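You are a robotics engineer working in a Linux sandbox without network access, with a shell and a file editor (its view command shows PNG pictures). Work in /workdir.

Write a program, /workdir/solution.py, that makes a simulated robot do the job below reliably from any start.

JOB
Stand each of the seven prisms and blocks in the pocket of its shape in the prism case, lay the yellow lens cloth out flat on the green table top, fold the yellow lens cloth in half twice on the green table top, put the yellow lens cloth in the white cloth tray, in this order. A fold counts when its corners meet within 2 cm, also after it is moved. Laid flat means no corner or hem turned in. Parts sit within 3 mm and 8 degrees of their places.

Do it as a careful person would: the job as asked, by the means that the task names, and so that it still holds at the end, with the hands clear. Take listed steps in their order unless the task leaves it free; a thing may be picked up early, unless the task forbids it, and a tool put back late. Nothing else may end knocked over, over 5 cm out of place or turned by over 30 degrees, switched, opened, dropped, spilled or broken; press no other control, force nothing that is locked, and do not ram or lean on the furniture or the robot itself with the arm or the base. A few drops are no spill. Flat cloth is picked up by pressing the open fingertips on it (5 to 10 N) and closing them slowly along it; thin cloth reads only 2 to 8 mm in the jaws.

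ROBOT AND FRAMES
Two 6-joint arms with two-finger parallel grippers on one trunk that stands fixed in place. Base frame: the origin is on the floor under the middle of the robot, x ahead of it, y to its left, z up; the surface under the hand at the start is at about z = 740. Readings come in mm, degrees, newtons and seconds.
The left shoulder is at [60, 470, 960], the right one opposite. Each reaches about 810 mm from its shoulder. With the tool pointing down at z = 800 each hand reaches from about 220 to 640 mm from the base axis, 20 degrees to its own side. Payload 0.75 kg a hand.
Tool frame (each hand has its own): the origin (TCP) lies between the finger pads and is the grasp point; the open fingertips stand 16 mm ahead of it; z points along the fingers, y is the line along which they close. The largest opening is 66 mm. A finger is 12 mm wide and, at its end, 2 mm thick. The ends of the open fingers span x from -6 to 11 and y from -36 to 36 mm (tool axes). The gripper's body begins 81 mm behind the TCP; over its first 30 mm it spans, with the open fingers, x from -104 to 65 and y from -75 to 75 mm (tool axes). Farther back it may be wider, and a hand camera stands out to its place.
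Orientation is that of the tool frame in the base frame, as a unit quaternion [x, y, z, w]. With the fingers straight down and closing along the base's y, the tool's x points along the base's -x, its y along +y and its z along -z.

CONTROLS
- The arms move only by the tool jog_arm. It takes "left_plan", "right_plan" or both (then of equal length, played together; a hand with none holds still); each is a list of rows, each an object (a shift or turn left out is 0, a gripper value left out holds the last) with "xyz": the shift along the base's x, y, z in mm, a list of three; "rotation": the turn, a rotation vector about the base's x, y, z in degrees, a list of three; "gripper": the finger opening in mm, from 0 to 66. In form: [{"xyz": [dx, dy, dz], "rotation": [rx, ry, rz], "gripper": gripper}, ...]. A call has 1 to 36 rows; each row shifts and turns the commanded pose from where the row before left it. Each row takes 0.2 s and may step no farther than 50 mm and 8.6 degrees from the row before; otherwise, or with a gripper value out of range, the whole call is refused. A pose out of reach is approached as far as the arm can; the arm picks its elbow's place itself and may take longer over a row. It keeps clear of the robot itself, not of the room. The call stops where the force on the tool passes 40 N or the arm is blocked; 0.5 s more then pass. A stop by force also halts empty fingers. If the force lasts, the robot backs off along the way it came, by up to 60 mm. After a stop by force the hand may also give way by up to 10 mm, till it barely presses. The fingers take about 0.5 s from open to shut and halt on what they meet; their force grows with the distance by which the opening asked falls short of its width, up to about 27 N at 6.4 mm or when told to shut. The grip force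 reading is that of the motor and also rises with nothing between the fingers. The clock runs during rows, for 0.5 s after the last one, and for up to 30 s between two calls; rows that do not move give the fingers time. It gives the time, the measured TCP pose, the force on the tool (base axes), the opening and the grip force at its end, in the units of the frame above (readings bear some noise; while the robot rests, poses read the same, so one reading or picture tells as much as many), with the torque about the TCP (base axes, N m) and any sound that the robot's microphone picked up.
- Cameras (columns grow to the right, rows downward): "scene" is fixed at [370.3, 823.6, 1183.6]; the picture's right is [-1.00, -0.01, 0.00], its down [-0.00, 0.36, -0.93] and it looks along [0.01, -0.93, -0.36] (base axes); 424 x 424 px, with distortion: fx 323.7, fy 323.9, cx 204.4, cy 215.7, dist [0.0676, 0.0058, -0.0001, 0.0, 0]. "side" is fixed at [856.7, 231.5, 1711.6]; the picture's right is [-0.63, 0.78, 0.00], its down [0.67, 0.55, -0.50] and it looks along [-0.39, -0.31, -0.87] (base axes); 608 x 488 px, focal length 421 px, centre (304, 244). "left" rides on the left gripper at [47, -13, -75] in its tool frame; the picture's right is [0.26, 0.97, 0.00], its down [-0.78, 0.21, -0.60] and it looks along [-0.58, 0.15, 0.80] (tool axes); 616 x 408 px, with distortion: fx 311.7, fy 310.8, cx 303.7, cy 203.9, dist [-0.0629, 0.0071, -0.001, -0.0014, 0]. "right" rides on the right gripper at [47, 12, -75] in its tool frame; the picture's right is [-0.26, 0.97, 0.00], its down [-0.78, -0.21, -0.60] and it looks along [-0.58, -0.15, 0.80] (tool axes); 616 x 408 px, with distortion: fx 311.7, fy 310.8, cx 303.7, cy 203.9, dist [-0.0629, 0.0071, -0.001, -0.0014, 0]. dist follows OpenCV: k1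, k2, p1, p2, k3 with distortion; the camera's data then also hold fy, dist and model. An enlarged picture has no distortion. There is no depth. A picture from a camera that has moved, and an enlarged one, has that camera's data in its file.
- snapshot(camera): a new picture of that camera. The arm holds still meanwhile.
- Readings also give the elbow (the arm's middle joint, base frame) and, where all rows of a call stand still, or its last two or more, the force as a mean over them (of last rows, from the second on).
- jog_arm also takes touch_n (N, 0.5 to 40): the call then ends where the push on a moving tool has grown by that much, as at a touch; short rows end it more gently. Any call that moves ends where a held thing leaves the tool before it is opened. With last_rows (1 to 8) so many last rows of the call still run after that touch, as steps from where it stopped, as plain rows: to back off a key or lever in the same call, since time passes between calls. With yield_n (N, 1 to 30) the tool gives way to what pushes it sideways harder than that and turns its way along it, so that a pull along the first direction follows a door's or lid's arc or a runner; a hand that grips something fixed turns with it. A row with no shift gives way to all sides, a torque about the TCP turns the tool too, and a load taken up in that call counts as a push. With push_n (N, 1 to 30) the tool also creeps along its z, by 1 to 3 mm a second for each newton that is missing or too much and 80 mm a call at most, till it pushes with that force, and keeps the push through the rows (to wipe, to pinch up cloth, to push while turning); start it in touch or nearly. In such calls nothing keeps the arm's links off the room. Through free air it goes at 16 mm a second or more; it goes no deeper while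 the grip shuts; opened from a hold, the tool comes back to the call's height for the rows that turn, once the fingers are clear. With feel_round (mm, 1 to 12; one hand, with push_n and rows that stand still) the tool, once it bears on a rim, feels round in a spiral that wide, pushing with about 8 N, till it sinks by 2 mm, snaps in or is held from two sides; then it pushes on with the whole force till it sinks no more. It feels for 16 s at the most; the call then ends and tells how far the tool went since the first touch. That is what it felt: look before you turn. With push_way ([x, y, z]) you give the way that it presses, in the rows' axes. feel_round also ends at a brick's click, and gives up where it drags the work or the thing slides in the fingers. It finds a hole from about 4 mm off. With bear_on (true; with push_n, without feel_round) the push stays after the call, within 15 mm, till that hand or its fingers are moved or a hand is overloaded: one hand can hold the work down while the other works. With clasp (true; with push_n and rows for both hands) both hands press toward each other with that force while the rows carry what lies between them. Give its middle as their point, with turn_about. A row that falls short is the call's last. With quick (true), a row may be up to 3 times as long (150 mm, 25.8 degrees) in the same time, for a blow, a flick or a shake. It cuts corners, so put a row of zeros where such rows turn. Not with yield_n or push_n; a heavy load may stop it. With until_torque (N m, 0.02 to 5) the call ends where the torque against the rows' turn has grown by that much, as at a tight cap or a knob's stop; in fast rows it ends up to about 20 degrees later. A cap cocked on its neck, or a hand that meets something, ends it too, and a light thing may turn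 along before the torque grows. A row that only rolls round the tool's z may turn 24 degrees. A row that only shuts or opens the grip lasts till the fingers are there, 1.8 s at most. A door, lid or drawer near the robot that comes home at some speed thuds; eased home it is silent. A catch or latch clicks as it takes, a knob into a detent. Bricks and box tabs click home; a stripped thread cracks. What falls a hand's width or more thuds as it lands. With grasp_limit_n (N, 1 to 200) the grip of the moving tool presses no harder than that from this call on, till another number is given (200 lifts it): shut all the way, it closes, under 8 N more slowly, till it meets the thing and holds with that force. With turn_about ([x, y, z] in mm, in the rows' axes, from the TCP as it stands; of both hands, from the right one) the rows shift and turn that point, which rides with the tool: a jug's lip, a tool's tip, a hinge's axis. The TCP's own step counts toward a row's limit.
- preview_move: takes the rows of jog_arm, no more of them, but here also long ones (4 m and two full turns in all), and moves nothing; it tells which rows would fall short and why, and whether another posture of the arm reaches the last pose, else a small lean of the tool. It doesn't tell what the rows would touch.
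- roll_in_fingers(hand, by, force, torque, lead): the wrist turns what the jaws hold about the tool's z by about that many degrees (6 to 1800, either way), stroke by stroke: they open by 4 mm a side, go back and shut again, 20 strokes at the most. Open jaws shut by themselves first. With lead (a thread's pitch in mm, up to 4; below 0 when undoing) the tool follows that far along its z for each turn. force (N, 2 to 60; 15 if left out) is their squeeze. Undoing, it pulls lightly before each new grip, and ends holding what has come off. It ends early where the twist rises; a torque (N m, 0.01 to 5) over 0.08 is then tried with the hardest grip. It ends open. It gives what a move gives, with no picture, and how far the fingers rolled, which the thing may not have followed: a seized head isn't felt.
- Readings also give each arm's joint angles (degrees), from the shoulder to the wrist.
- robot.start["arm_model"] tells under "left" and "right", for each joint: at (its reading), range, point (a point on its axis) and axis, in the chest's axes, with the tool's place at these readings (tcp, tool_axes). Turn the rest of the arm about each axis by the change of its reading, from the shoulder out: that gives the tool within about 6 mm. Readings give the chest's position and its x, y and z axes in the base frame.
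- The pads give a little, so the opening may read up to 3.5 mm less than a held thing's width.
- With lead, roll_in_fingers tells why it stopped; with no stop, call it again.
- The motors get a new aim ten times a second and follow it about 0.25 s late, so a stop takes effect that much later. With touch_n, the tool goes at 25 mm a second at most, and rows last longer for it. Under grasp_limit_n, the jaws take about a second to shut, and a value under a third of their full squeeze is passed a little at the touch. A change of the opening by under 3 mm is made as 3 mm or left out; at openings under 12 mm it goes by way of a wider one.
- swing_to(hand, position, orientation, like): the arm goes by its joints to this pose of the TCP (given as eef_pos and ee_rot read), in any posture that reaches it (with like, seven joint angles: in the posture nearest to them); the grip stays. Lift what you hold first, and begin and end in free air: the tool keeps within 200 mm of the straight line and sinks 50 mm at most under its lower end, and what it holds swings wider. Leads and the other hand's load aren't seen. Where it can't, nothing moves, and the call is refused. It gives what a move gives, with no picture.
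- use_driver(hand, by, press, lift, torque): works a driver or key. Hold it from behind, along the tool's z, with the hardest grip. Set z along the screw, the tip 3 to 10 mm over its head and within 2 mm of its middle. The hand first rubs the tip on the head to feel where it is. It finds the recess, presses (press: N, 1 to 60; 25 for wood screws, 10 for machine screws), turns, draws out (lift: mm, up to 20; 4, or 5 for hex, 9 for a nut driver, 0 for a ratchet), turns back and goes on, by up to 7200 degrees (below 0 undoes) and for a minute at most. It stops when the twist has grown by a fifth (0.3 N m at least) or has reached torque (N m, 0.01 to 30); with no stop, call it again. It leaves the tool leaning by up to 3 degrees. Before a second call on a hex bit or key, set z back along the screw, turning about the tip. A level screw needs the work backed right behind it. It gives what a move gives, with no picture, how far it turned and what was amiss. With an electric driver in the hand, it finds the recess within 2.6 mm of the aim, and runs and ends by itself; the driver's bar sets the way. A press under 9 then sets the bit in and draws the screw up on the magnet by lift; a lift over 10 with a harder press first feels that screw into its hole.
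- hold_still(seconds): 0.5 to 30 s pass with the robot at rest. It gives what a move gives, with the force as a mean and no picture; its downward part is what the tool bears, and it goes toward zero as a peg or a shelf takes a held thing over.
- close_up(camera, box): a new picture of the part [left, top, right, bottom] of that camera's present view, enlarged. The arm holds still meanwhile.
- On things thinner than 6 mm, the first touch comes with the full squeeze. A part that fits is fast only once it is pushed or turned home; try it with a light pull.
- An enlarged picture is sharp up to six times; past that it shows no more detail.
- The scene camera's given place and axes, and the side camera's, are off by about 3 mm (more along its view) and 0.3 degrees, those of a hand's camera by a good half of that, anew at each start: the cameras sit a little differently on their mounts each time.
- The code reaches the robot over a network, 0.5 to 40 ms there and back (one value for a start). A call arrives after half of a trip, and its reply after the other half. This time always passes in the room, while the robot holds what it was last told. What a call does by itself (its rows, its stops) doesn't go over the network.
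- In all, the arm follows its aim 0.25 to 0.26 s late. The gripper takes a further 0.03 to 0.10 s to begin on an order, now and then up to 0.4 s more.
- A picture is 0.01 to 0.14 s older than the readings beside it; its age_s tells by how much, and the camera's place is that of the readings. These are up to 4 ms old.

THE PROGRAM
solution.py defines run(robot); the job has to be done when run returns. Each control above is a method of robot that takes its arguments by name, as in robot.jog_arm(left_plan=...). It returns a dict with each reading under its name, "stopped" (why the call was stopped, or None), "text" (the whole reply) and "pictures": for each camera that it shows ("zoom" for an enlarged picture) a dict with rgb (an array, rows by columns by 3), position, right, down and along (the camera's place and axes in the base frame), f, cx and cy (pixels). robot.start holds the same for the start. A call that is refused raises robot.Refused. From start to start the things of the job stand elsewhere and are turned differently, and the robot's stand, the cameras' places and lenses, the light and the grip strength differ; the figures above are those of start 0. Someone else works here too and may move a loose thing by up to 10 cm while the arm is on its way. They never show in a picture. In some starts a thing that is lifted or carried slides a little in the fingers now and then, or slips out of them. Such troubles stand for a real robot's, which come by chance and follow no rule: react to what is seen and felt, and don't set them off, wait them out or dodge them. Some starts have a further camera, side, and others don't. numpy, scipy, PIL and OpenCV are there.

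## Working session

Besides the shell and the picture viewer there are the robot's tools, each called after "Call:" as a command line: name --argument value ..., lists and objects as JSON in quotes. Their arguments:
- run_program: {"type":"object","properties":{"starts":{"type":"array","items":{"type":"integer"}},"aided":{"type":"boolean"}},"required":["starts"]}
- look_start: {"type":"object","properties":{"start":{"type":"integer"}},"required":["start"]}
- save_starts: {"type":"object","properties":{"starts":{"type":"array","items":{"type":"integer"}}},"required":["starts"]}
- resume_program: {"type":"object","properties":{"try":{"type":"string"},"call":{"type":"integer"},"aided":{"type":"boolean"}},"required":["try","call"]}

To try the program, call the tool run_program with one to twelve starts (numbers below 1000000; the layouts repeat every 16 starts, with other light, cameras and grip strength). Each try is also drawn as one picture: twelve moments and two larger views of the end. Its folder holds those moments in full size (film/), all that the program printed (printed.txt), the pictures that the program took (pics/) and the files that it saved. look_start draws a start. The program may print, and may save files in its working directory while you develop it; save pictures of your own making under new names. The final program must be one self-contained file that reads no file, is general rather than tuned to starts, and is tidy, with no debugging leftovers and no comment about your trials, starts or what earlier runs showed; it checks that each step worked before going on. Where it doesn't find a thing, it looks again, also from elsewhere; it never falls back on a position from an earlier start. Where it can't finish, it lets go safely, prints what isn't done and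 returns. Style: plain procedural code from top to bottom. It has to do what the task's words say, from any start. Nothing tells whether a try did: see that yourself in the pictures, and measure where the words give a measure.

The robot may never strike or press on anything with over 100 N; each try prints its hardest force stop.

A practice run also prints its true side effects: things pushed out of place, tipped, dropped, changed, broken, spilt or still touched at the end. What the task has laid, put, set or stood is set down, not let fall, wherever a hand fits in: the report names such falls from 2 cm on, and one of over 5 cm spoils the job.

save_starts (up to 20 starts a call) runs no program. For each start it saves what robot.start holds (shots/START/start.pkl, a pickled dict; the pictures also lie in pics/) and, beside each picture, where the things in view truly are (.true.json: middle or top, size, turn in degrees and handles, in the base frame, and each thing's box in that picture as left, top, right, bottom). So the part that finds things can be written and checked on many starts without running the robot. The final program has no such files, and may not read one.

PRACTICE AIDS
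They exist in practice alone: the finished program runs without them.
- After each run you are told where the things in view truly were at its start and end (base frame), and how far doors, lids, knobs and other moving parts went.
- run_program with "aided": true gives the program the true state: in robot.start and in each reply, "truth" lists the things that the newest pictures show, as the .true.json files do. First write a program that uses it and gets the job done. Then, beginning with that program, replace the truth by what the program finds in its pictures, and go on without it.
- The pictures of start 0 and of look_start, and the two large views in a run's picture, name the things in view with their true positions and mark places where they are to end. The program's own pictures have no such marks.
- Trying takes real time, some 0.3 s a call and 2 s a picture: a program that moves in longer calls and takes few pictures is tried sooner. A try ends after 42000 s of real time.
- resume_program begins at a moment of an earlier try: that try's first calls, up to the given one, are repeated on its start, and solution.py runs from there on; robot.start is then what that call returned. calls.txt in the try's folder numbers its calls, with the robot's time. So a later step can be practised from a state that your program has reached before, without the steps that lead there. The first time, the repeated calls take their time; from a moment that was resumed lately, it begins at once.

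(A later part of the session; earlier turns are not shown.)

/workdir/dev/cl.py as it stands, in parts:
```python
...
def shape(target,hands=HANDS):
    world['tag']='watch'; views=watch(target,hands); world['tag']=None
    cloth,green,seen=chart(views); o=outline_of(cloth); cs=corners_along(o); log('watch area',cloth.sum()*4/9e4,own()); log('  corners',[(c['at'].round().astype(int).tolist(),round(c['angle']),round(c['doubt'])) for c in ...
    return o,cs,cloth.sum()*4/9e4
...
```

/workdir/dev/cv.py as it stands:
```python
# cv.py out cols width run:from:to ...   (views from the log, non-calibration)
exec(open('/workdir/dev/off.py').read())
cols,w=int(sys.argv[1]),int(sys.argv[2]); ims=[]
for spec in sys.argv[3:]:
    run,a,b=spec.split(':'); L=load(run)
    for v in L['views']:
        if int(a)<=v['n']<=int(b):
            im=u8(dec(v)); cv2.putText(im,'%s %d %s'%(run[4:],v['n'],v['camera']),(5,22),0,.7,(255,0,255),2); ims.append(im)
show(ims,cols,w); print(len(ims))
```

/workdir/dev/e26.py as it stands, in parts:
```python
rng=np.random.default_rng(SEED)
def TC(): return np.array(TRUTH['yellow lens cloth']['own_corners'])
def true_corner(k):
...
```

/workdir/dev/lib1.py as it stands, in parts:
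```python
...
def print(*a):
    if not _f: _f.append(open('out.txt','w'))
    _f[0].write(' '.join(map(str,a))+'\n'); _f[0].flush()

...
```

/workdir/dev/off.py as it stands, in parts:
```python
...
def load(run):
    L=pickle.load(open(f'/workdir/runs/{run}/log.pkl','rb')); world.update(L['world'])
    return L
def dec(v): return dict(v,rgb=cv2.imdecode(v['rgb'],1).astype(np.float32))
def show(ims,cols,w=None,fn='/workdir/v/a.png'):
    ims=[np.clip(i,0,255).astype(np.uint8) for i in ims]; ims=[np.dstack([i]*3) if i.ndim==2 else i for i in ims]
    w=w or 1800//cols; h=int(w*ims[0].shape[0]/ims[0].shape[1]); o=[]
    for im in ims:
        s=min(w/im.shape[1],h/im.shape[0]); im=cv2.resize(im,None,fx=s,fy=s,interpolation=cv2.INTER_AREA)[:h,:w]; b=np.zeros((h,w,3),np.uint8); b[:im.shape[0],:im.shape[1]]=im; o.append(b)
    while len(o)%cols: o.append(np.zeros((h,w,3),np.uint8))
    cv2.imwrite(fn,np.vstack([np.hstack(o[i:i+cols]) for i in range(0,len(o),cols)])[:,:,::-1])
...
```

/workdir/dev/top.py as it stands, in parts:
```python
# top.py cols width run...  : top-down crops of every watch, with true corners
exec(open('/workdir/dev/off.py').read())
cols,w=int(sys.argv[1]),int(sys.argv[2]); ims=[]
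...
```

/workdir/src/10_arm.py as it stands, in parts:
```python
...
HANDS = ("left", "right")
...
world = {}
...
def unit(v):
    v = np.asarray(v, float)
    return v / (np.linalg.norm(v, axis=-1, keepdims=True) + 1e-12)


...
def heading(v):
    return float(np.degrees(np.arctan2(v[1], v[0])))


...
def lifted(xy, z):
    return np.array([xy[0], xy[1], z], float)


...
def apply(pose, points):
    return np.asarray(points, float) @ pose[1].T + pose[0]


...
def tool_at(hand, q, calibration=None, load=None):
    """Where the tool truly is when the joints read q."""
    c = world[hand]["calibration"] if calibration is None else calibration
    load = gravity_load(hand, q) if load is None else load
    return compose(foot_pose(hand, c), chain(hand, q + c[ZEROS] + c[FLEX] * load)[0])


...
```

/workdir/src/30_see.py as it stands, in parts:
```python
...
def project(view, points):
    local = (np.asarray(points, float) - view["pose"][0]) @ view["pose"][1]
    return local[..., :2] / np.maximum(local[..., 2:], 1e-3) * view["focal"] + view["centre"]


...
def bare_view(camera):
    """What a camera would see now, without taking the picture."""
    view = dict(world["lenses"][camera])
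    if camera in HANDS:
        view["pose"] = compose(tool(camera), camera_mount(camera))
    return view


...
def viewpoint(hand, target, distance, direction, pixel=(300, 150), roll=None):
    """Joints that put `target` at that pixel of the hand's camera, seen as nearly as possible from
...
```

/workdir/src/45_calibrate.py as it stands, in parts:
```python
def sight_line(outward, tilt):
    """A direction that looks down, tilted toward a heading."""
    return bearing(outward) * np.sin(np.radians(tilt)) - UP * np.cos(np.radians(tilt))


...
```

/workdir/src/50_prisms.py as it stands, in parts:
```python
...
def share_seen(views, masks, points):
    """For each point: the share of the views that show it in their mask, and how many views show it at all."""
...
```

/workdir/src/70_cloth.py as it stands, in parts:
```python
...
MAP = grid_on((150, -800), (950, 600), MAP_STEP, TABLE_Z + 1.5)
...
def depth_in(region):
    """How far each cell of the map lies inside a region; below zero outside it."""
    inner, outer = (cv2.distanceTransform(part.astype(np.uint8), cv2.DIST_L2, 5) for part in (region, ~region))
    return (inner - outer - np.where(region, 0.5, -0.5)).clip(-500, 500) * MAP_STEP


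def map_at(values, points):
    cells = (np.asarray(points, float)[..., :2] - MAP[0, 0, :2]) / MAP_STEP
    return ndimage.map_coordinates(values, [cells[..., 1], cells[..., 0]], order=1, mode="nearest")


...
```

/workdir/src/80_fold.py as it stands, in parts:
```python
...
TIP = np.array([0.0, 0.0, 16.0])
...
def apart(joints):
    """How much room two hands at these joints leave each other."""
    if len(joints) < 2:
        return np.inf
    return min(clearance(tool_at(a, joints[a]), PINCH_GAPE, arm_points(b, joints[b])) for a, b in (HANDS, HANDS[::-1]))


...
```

```bash
cd /workdir && cat > dev/cc.py <<'E'
# cc.py cols width run tag[,tag] from to : crops of hand views round the nearest true corner
exec(open('/workdir/dev/off.py').read())
cols,w,run,tags,a,b=int(sys.argv[1]),int(sys.argv[2]),sys.argv[3],sys.argv[4].split(','),int(sys.argv[5]),int(sys.argv[6]); ims=[]
L=load(run)
for v in L['views']:
    if str(v['tag']) in tags and a<=v['n']<=b:
        d=dec(v); T=np.array(v['truth']['yellow lens cloth']['own_corners']); t=apply(tool_at(v['camera'],v['q']),TIP); k=np.linalg.norm(T-t,axis=1).argmin()
        c=project(d,T[k]); s=d['focal']*55/np.linalg.norm(T[k]-d['pose'][0])
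        M=np.array([[w/2/s,0,w/2-c[0]*w/2/s],[0,w/2/s,w/2-c[1]*w/2/s]]); im=cv2.warpAffine(d['rgb'],M,(w,w),flags=cv2.INTER_CUBIC); im=np.ascontiguousarray((im*150/np.percentile(im,70)).clip(0,255).astype(np.uint8))
        cv2.circle(im,(w//2,w//2),2,(255,0,0),-1); cv2.putText(im,'%d %s k%d z%d'%(v['n'],v['camera'][0],k,T[k,2]-741),(3,16),0,.55,(255,0,255),2); ims.append(im)
show(ims,cols,w); print(len(ims))
E
python3 dev/cc.py 8 220 026_start7 after 0 999
```

```text
22
```

View /workdir/v/a.png

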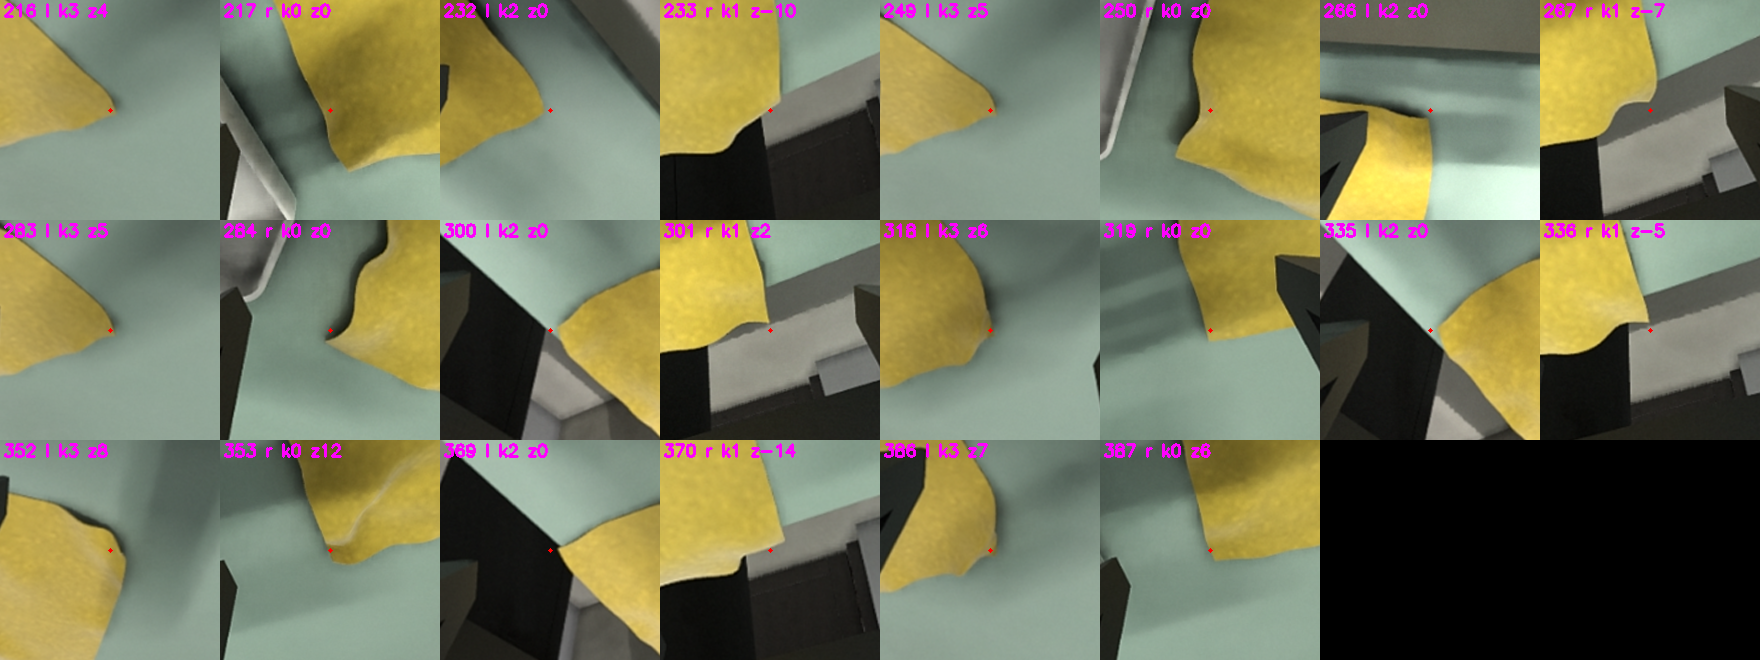

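```bash
cd /workdir && python3 dev/cv.py 3 600 026_start7:172:174 026_start7:203:204 026_start7:392:393; sed -n 1,60p src/50_prisms.py
```

```text
5


# ---------------------------------------------------------------- seeing the prisms

def corners_of(name):
    return np.array([lifted(xy, z * PRISM_LENGTH / 2) for z in (-1, 1) for xy in OUTLINES[name]])


def side_normals(name):
    edges = unit(np.roll(OUTLINES[name], -1, axis=0) - OUTLINES[name])
    return np.c_[edges[:, 1], -edges[:, 0], np.zeros(len(edges))]


def centroid(name):
    moments = cv2.moments(OUTLINES[name].astype(np.float32))
    return np.array([moments["m10"], moments["m01"], 0.0]) / moments["m00"]


def wire_frame(name, spacing):
    """Points on a prism's edges, with their tangents and the normals of the two faces that meet there."""
    outline, sides, rows = OUTLINES[name], side_normals(name), []
    for k, (a, b) in enumerate(zip(outline, np.roll(outline, -1, axis=0))):
        count = max(1, round(np.linalg.norm(b - a) / spacing))
        for t, end in itertools.product((np.arange(count) + 0.5) / count, (-1, 1)):
            rows.append([lifted(a + t * (b - a), end * PRISM_LENGTH / 2), unit(lifted(b - a, 0)), sides[k], end * UP])
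        count = round(PRISM_LENGTH / spacing)
        for t in (np.arange(count) + 0.5) / count - 0.5:
            rows.append([lifted(a, t * PRISM_LENGTH), UP, sides[k], sides[k - 1]])
    return np.array(rows).transpose(1, 0, 2)


def edges_in_sight(frame, eye):
    """Weights of a wire frame's points as seen from `eye` (one or many): 1 on the outline, less on a crease."""
    points, _, first, second = frame
    facing = [eye @ normal.T > (points * normal).sum(axis=1) for normal in (first, second)]
    return (facing[0] != facing[1]) + 0.6 * (facing[0] & facing[1] & ((first * second).sum(axis=1) < 0.8))


def finger_mask(view):
    mask = np.zeros(view["rgb"].shape[:2], np.uint8)
    if view["camera"] in HANDS:
        hand = compose(view["pose"], inverse(camera_mount(view["camera"])))
        for side, k in itertools.product((-1, 1), range(3)):
            corners = np.concatenate([finger_corners(section, view["opening"], side) for section in FINGER[k:k + 2]])
            pixels = project(view, apply(hand, corners)).clip(-2e4, 2e4)
            cv2.fillConvexPoly(mask, cv2.convexHull(pixels.astype(np.int32)), 1)
        rim = int(view["focal"] / 70) * 2 + 1
        mask = cv2.dilate(mask, np.ones((rim, rim), np.uint8))
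    return mask > 0


def table_and_glass(view):
    """Masks of the bare table and of what is paler than it without being as dark as the pad."""
    r, g, b = np.moveaxis(cv2.GaussianBlur(view["rgb"], (0, 0), 0.8) + 4.0, -1, 0).clip(1.0)
    green, blue = np.log(g * g / (r * b)) / 2, np.log(b / r)
    greenish = (green > 0.06) & (np.abs(blue) < 0.35) & (g > 60)
    if greenish.sum() < 500:
        return np.zeros_like(greenish), np.zeros_like(greenish)
    fade, light = 1 - green / np.median(green[greenish]), g / np.median(g[greenish])
    neutral = np.abs(blue - np.median(blue[greenish])) < 0.25
```

View /workdir/v/a.png

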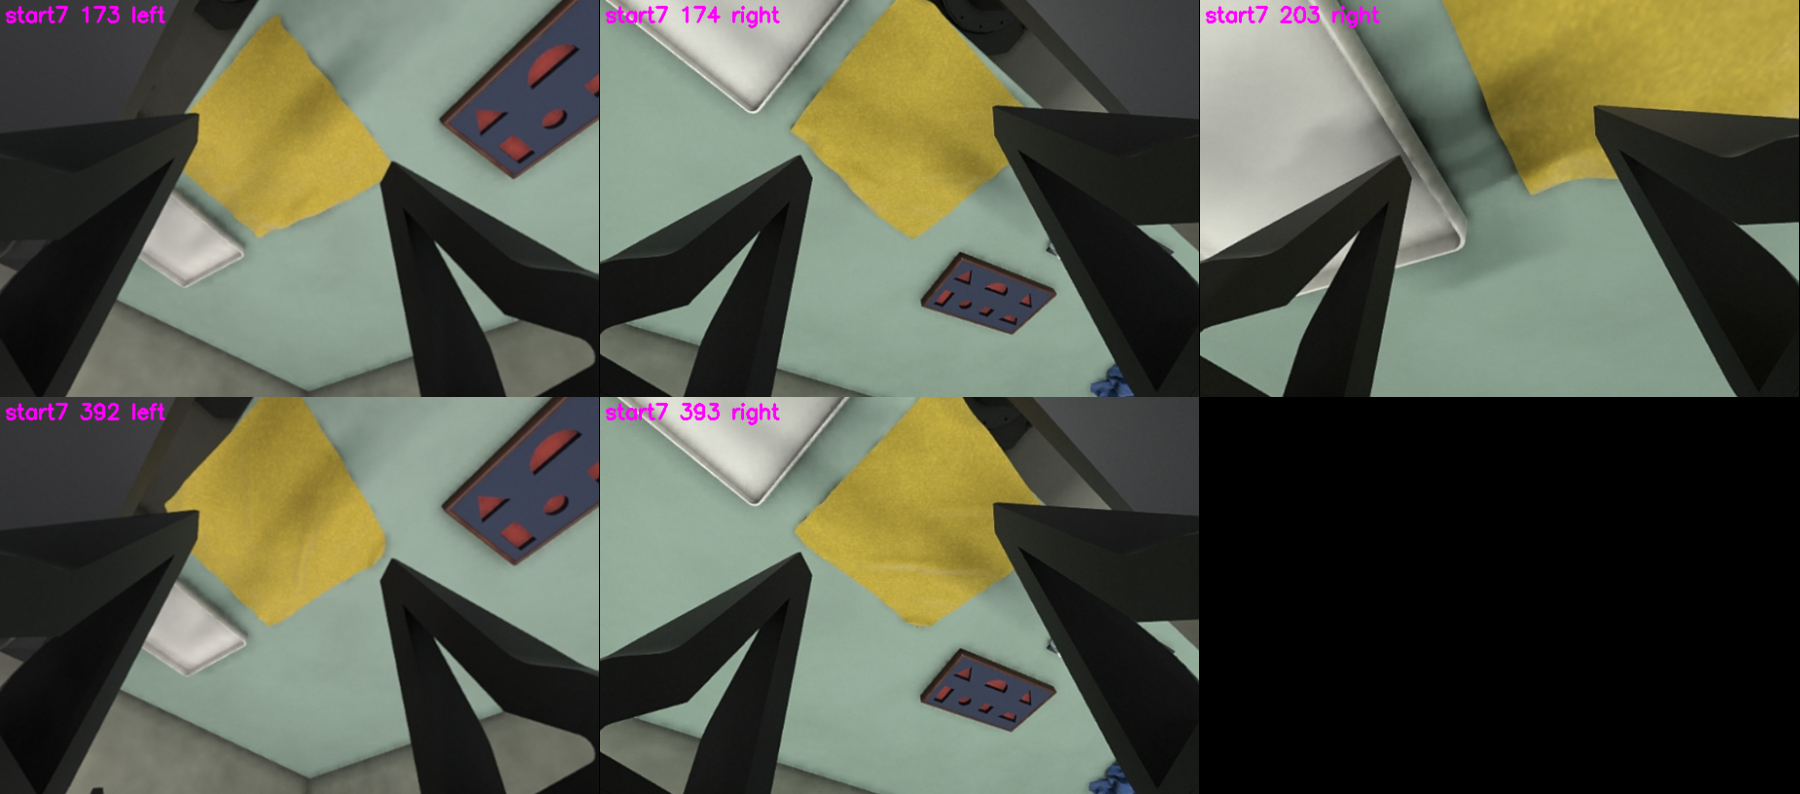

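```bash
cd /workdir && sed -n 60,80p src/50_prisms.py && grep -n "def sight_line" -A6 src/*.py && grep -n "def obstacles" -A12 src/60_handle.py && cat src/90_start.py && cat > dev/t14.py <<'E'
exec(open('/workdir/dev/off.py').read())
L=load('025_start7'); world['readings']={'left_opening':66,'right_opening':66}
for dist,px,tilt in [(470,(310,170),18),(520,(305,170),18),(520,(305,200),18),(560,(305,170),18),(560,(305,200),15),(600,(305,190),15),(560,(305,140),18)]:
  out=[]
  for t in ([400,0],[420,-150],[420,100],[590,-400]):
    t=lifted(t,740); vs=[]; qs={}
    for h in HANDS:
        if np.linalg.norm((t-world[h]['shoulder'])[:2])>760: continue
        o=heading(t-world[h]['shoulder']); q=viewpoint(h,t,dist,sight_line(o,tilt),px,o)
        if q is None: continue
        world[h]['q']=q; qs[h]=q; v=dict(bare_view(h),camera=h,opening=66.); vs.append(v)
    seen=share_seen(vs,[np.ones(v['rgb'].shape[:2]) for v in vs],MAP)[1]>.5
    out.append('r%d n%d ap%d z%d t%d'%(map_at(depth_in(seen),t[None])[0],len(vs),min(999,apart(qs)),vs[0]['pose'][0][2],np.degrees(np.arccos(unit(vs[0]['pose'][0]-t)[2]))))
  print(dist,px,tilt,out)
E
python3 dev/t14.py
```

```text
    neutral = np.abs(blue - np.median(blue[greenish])) < 0.25
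    glass = neutral & (fade > 0.2) & (fade < 1.4) & ((light > 0.55) | ((fade < 0.8) & (light > 0.3)))
    return neutral & (fade <= 0.2) & (light > 0.3), glass


def share_seen(views, masks, points):
    """For each point: the share of the views that show it in their mask, and how many views show it at all."""
    votes, count = 0.0, 0.0
    for view, mask in zip(views, masks):
        pixels = project(view, points)
        free = ~finger_mask(view)
        votes, count = votes + sample(mask & free, pixels), count + sample(free, pixels)
    return votes / np.maximum(count, 0.5), count


def glass_spots(views, z):
    """Places at the height z where the views agree on a pale thing of a prism's size; the surest first."""
    grid = grid_on((190, -250), (850, 950), 2.0, z)
    share, count = share_seen(views, [table_and_glass(view)[1] for view in views], grid)
    labels, found = ndimage.label(ndimage.binary_opening((share > 0.62) & (count > 1.5), np.ones((4, 4))))
    blobs = [labels == k + 1 for k in range(found)]
src/45_calibrate.py:3:def sight_line(outward, tilt):
src/45_calibrate.py-4-    """A direction that looks down, tilted toward a heading."""
src/45_calibrate.py-5-    return bearing(outward) * np.sin(np.radians(tilt)) - UP * np.cos(np.radians(tilt))
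src/45_calibrate.py-6-
src/45_calibrate.py-7-
src/45_calibrate.py-8-def level(pose):
src/45_calibrate.py-9-    return lifted(pose[0], FOAM_Z), turn(2, heading(pose[1][:, 0]))
42:def obstacles(but):
43-    """Points on all that stands about, except for the prism `but`."""
44-    poses = dict(world["loose"], **{name: seat(name) for name in world["seated"]})
45-    points = [apply(pose, wire_frame(name, 4.0)[0]) for name, pose in poses.items() if name != but]
46-    lid = grid_on(-CASE_HALF, CASE_HALF + 0.1, 7.0, 0.0).reshape(-1, 3)
47-    return np.concatenate(points + [apply(world["case"], lid), PLATFORM])
48-
49-
50-def across(name, angle, point):
51-    """Middle and width of a prism along a closing direction."""
52-    extent = (OUTLINES[name] - point) @ bearing(angle)[:2]
53-    return lifted(point, 0.0) + bearing(angle) * (extent.max() + extent.min()) / 2, np.ptp(extent)
54-


# ---------------------------------------------------------------- the job

def wake_up(robot):
    start = robot.start
    world.update(robot=robot, sightings=[], stay=0, case=None, loose={}, seated={}, missed=[],
                 lenses={camera: as_view(picture) for camera, picture in start["pictures"].items()})
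    for hand in HANDS:
        shoulder = np.array(start["arm_model"][hand]["point"][1]) + [0.0, 0.0, start["chest position"][2]]
        world[hand] = {"shoulder": shoulder, "calibration": np.zeros(len(CALIBRATION_SPREAD)), "slack": np.zeros(6)}
        world[hand]["q"] = read_joints(hand, start)
        world[hand]["mount"] = compose(inverse(tool(hand)), world["lenses"][hand]["pose"])
    take_readings(start)Traceback (most recent call last):
  File "/workdir/dev/t14.py", line 12, in <module>
    seen=share_seen(vs,[np.ones(v['rgb'].shape[:2]) for v in vs],MAP)[1]>.5
         ~~~~~~~~~~^^^^^^^^^^^^^^^^^^^^^^^^^^^^^^^^^^^^^^^^^^^^^^^^^^
  File "<string>", line 847, in share_seen
TypeError: ufunc 'bitwise_and' not supported for the input types, and the inputs could not be safely coerced to any supported types according to the casting rule ''safe''
```

```bash
cd /workdir && sed -i "s/np.ones(v\['rgb'\].shape\[:2\])/np.ones(v['rgb'].shape[:2],bool)/" dev/t14.py && python3 dev/t14.py; grep -n "PLATFORM" src/*.py | head -3
```

```text
470 (310, 170) 18 ['r220 n2 ap55 z1182 t25', 'r217 n2 ap84 z1171 t32', 'r213 n2 ap89 z1186 t18', 'r130 n1 ap999 z1186 t18']
520 (305, 170) 18 ['r241 n2 ap88 z1229 t25', 'r263 n2 ap159 z1217 t32', 'r259 n2 ap153 z1234 t18', 'r144 n1 ap999 z1229 t25']
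520 (305, 200) 18 ['r295 n2 ap132 z1229 t25', 'r301 n2 ap189 z1217 t32', 'r291 n2 ap160 z1229 t25', 'r133 n1 ap999 z1229 t25']
560 (305, 170) 18 ['r285 n2 ap182 z1267 t25', 'r347 n2 ap255 z1254 t32', 'r262 n2 ap203 z1267 t25', 'r152 n1 ap999 z1267 t25']
560 (305, 200) 15 ['r335 n2 ap252 z1268 t30', 'r445 n2 ap287 z1246 t38', 'r230 n2 ap260 z1278 t22', 'r140 n1 ap999 z1280 t15']
600 (305, 190) 15 ['r243 n2 ap227 z1317 t22', 'r232 n2 ap276 z1306 t30', 'r220 n2 ap265 z1319 t15', 'r149 n1 ap999 z1319 t15']
560 (305, 140) 18 ['r221 n2 ap157 z1267 t25', 'r222 n2 ap212 z1254 t32', 'r220 n2 ap216 z1267 t25', 'r180 n1 ap999 z1267 t25']
src/60_handle.py:7:PLATFORM = np.array([[183.0, y, z] for y in range(-800, 800, 12) for z in range(836, 745, -15)])
src/60_handle.py:47:    return np.concatenate(points + [apply(world["case"], lid), PLATFORM])
```

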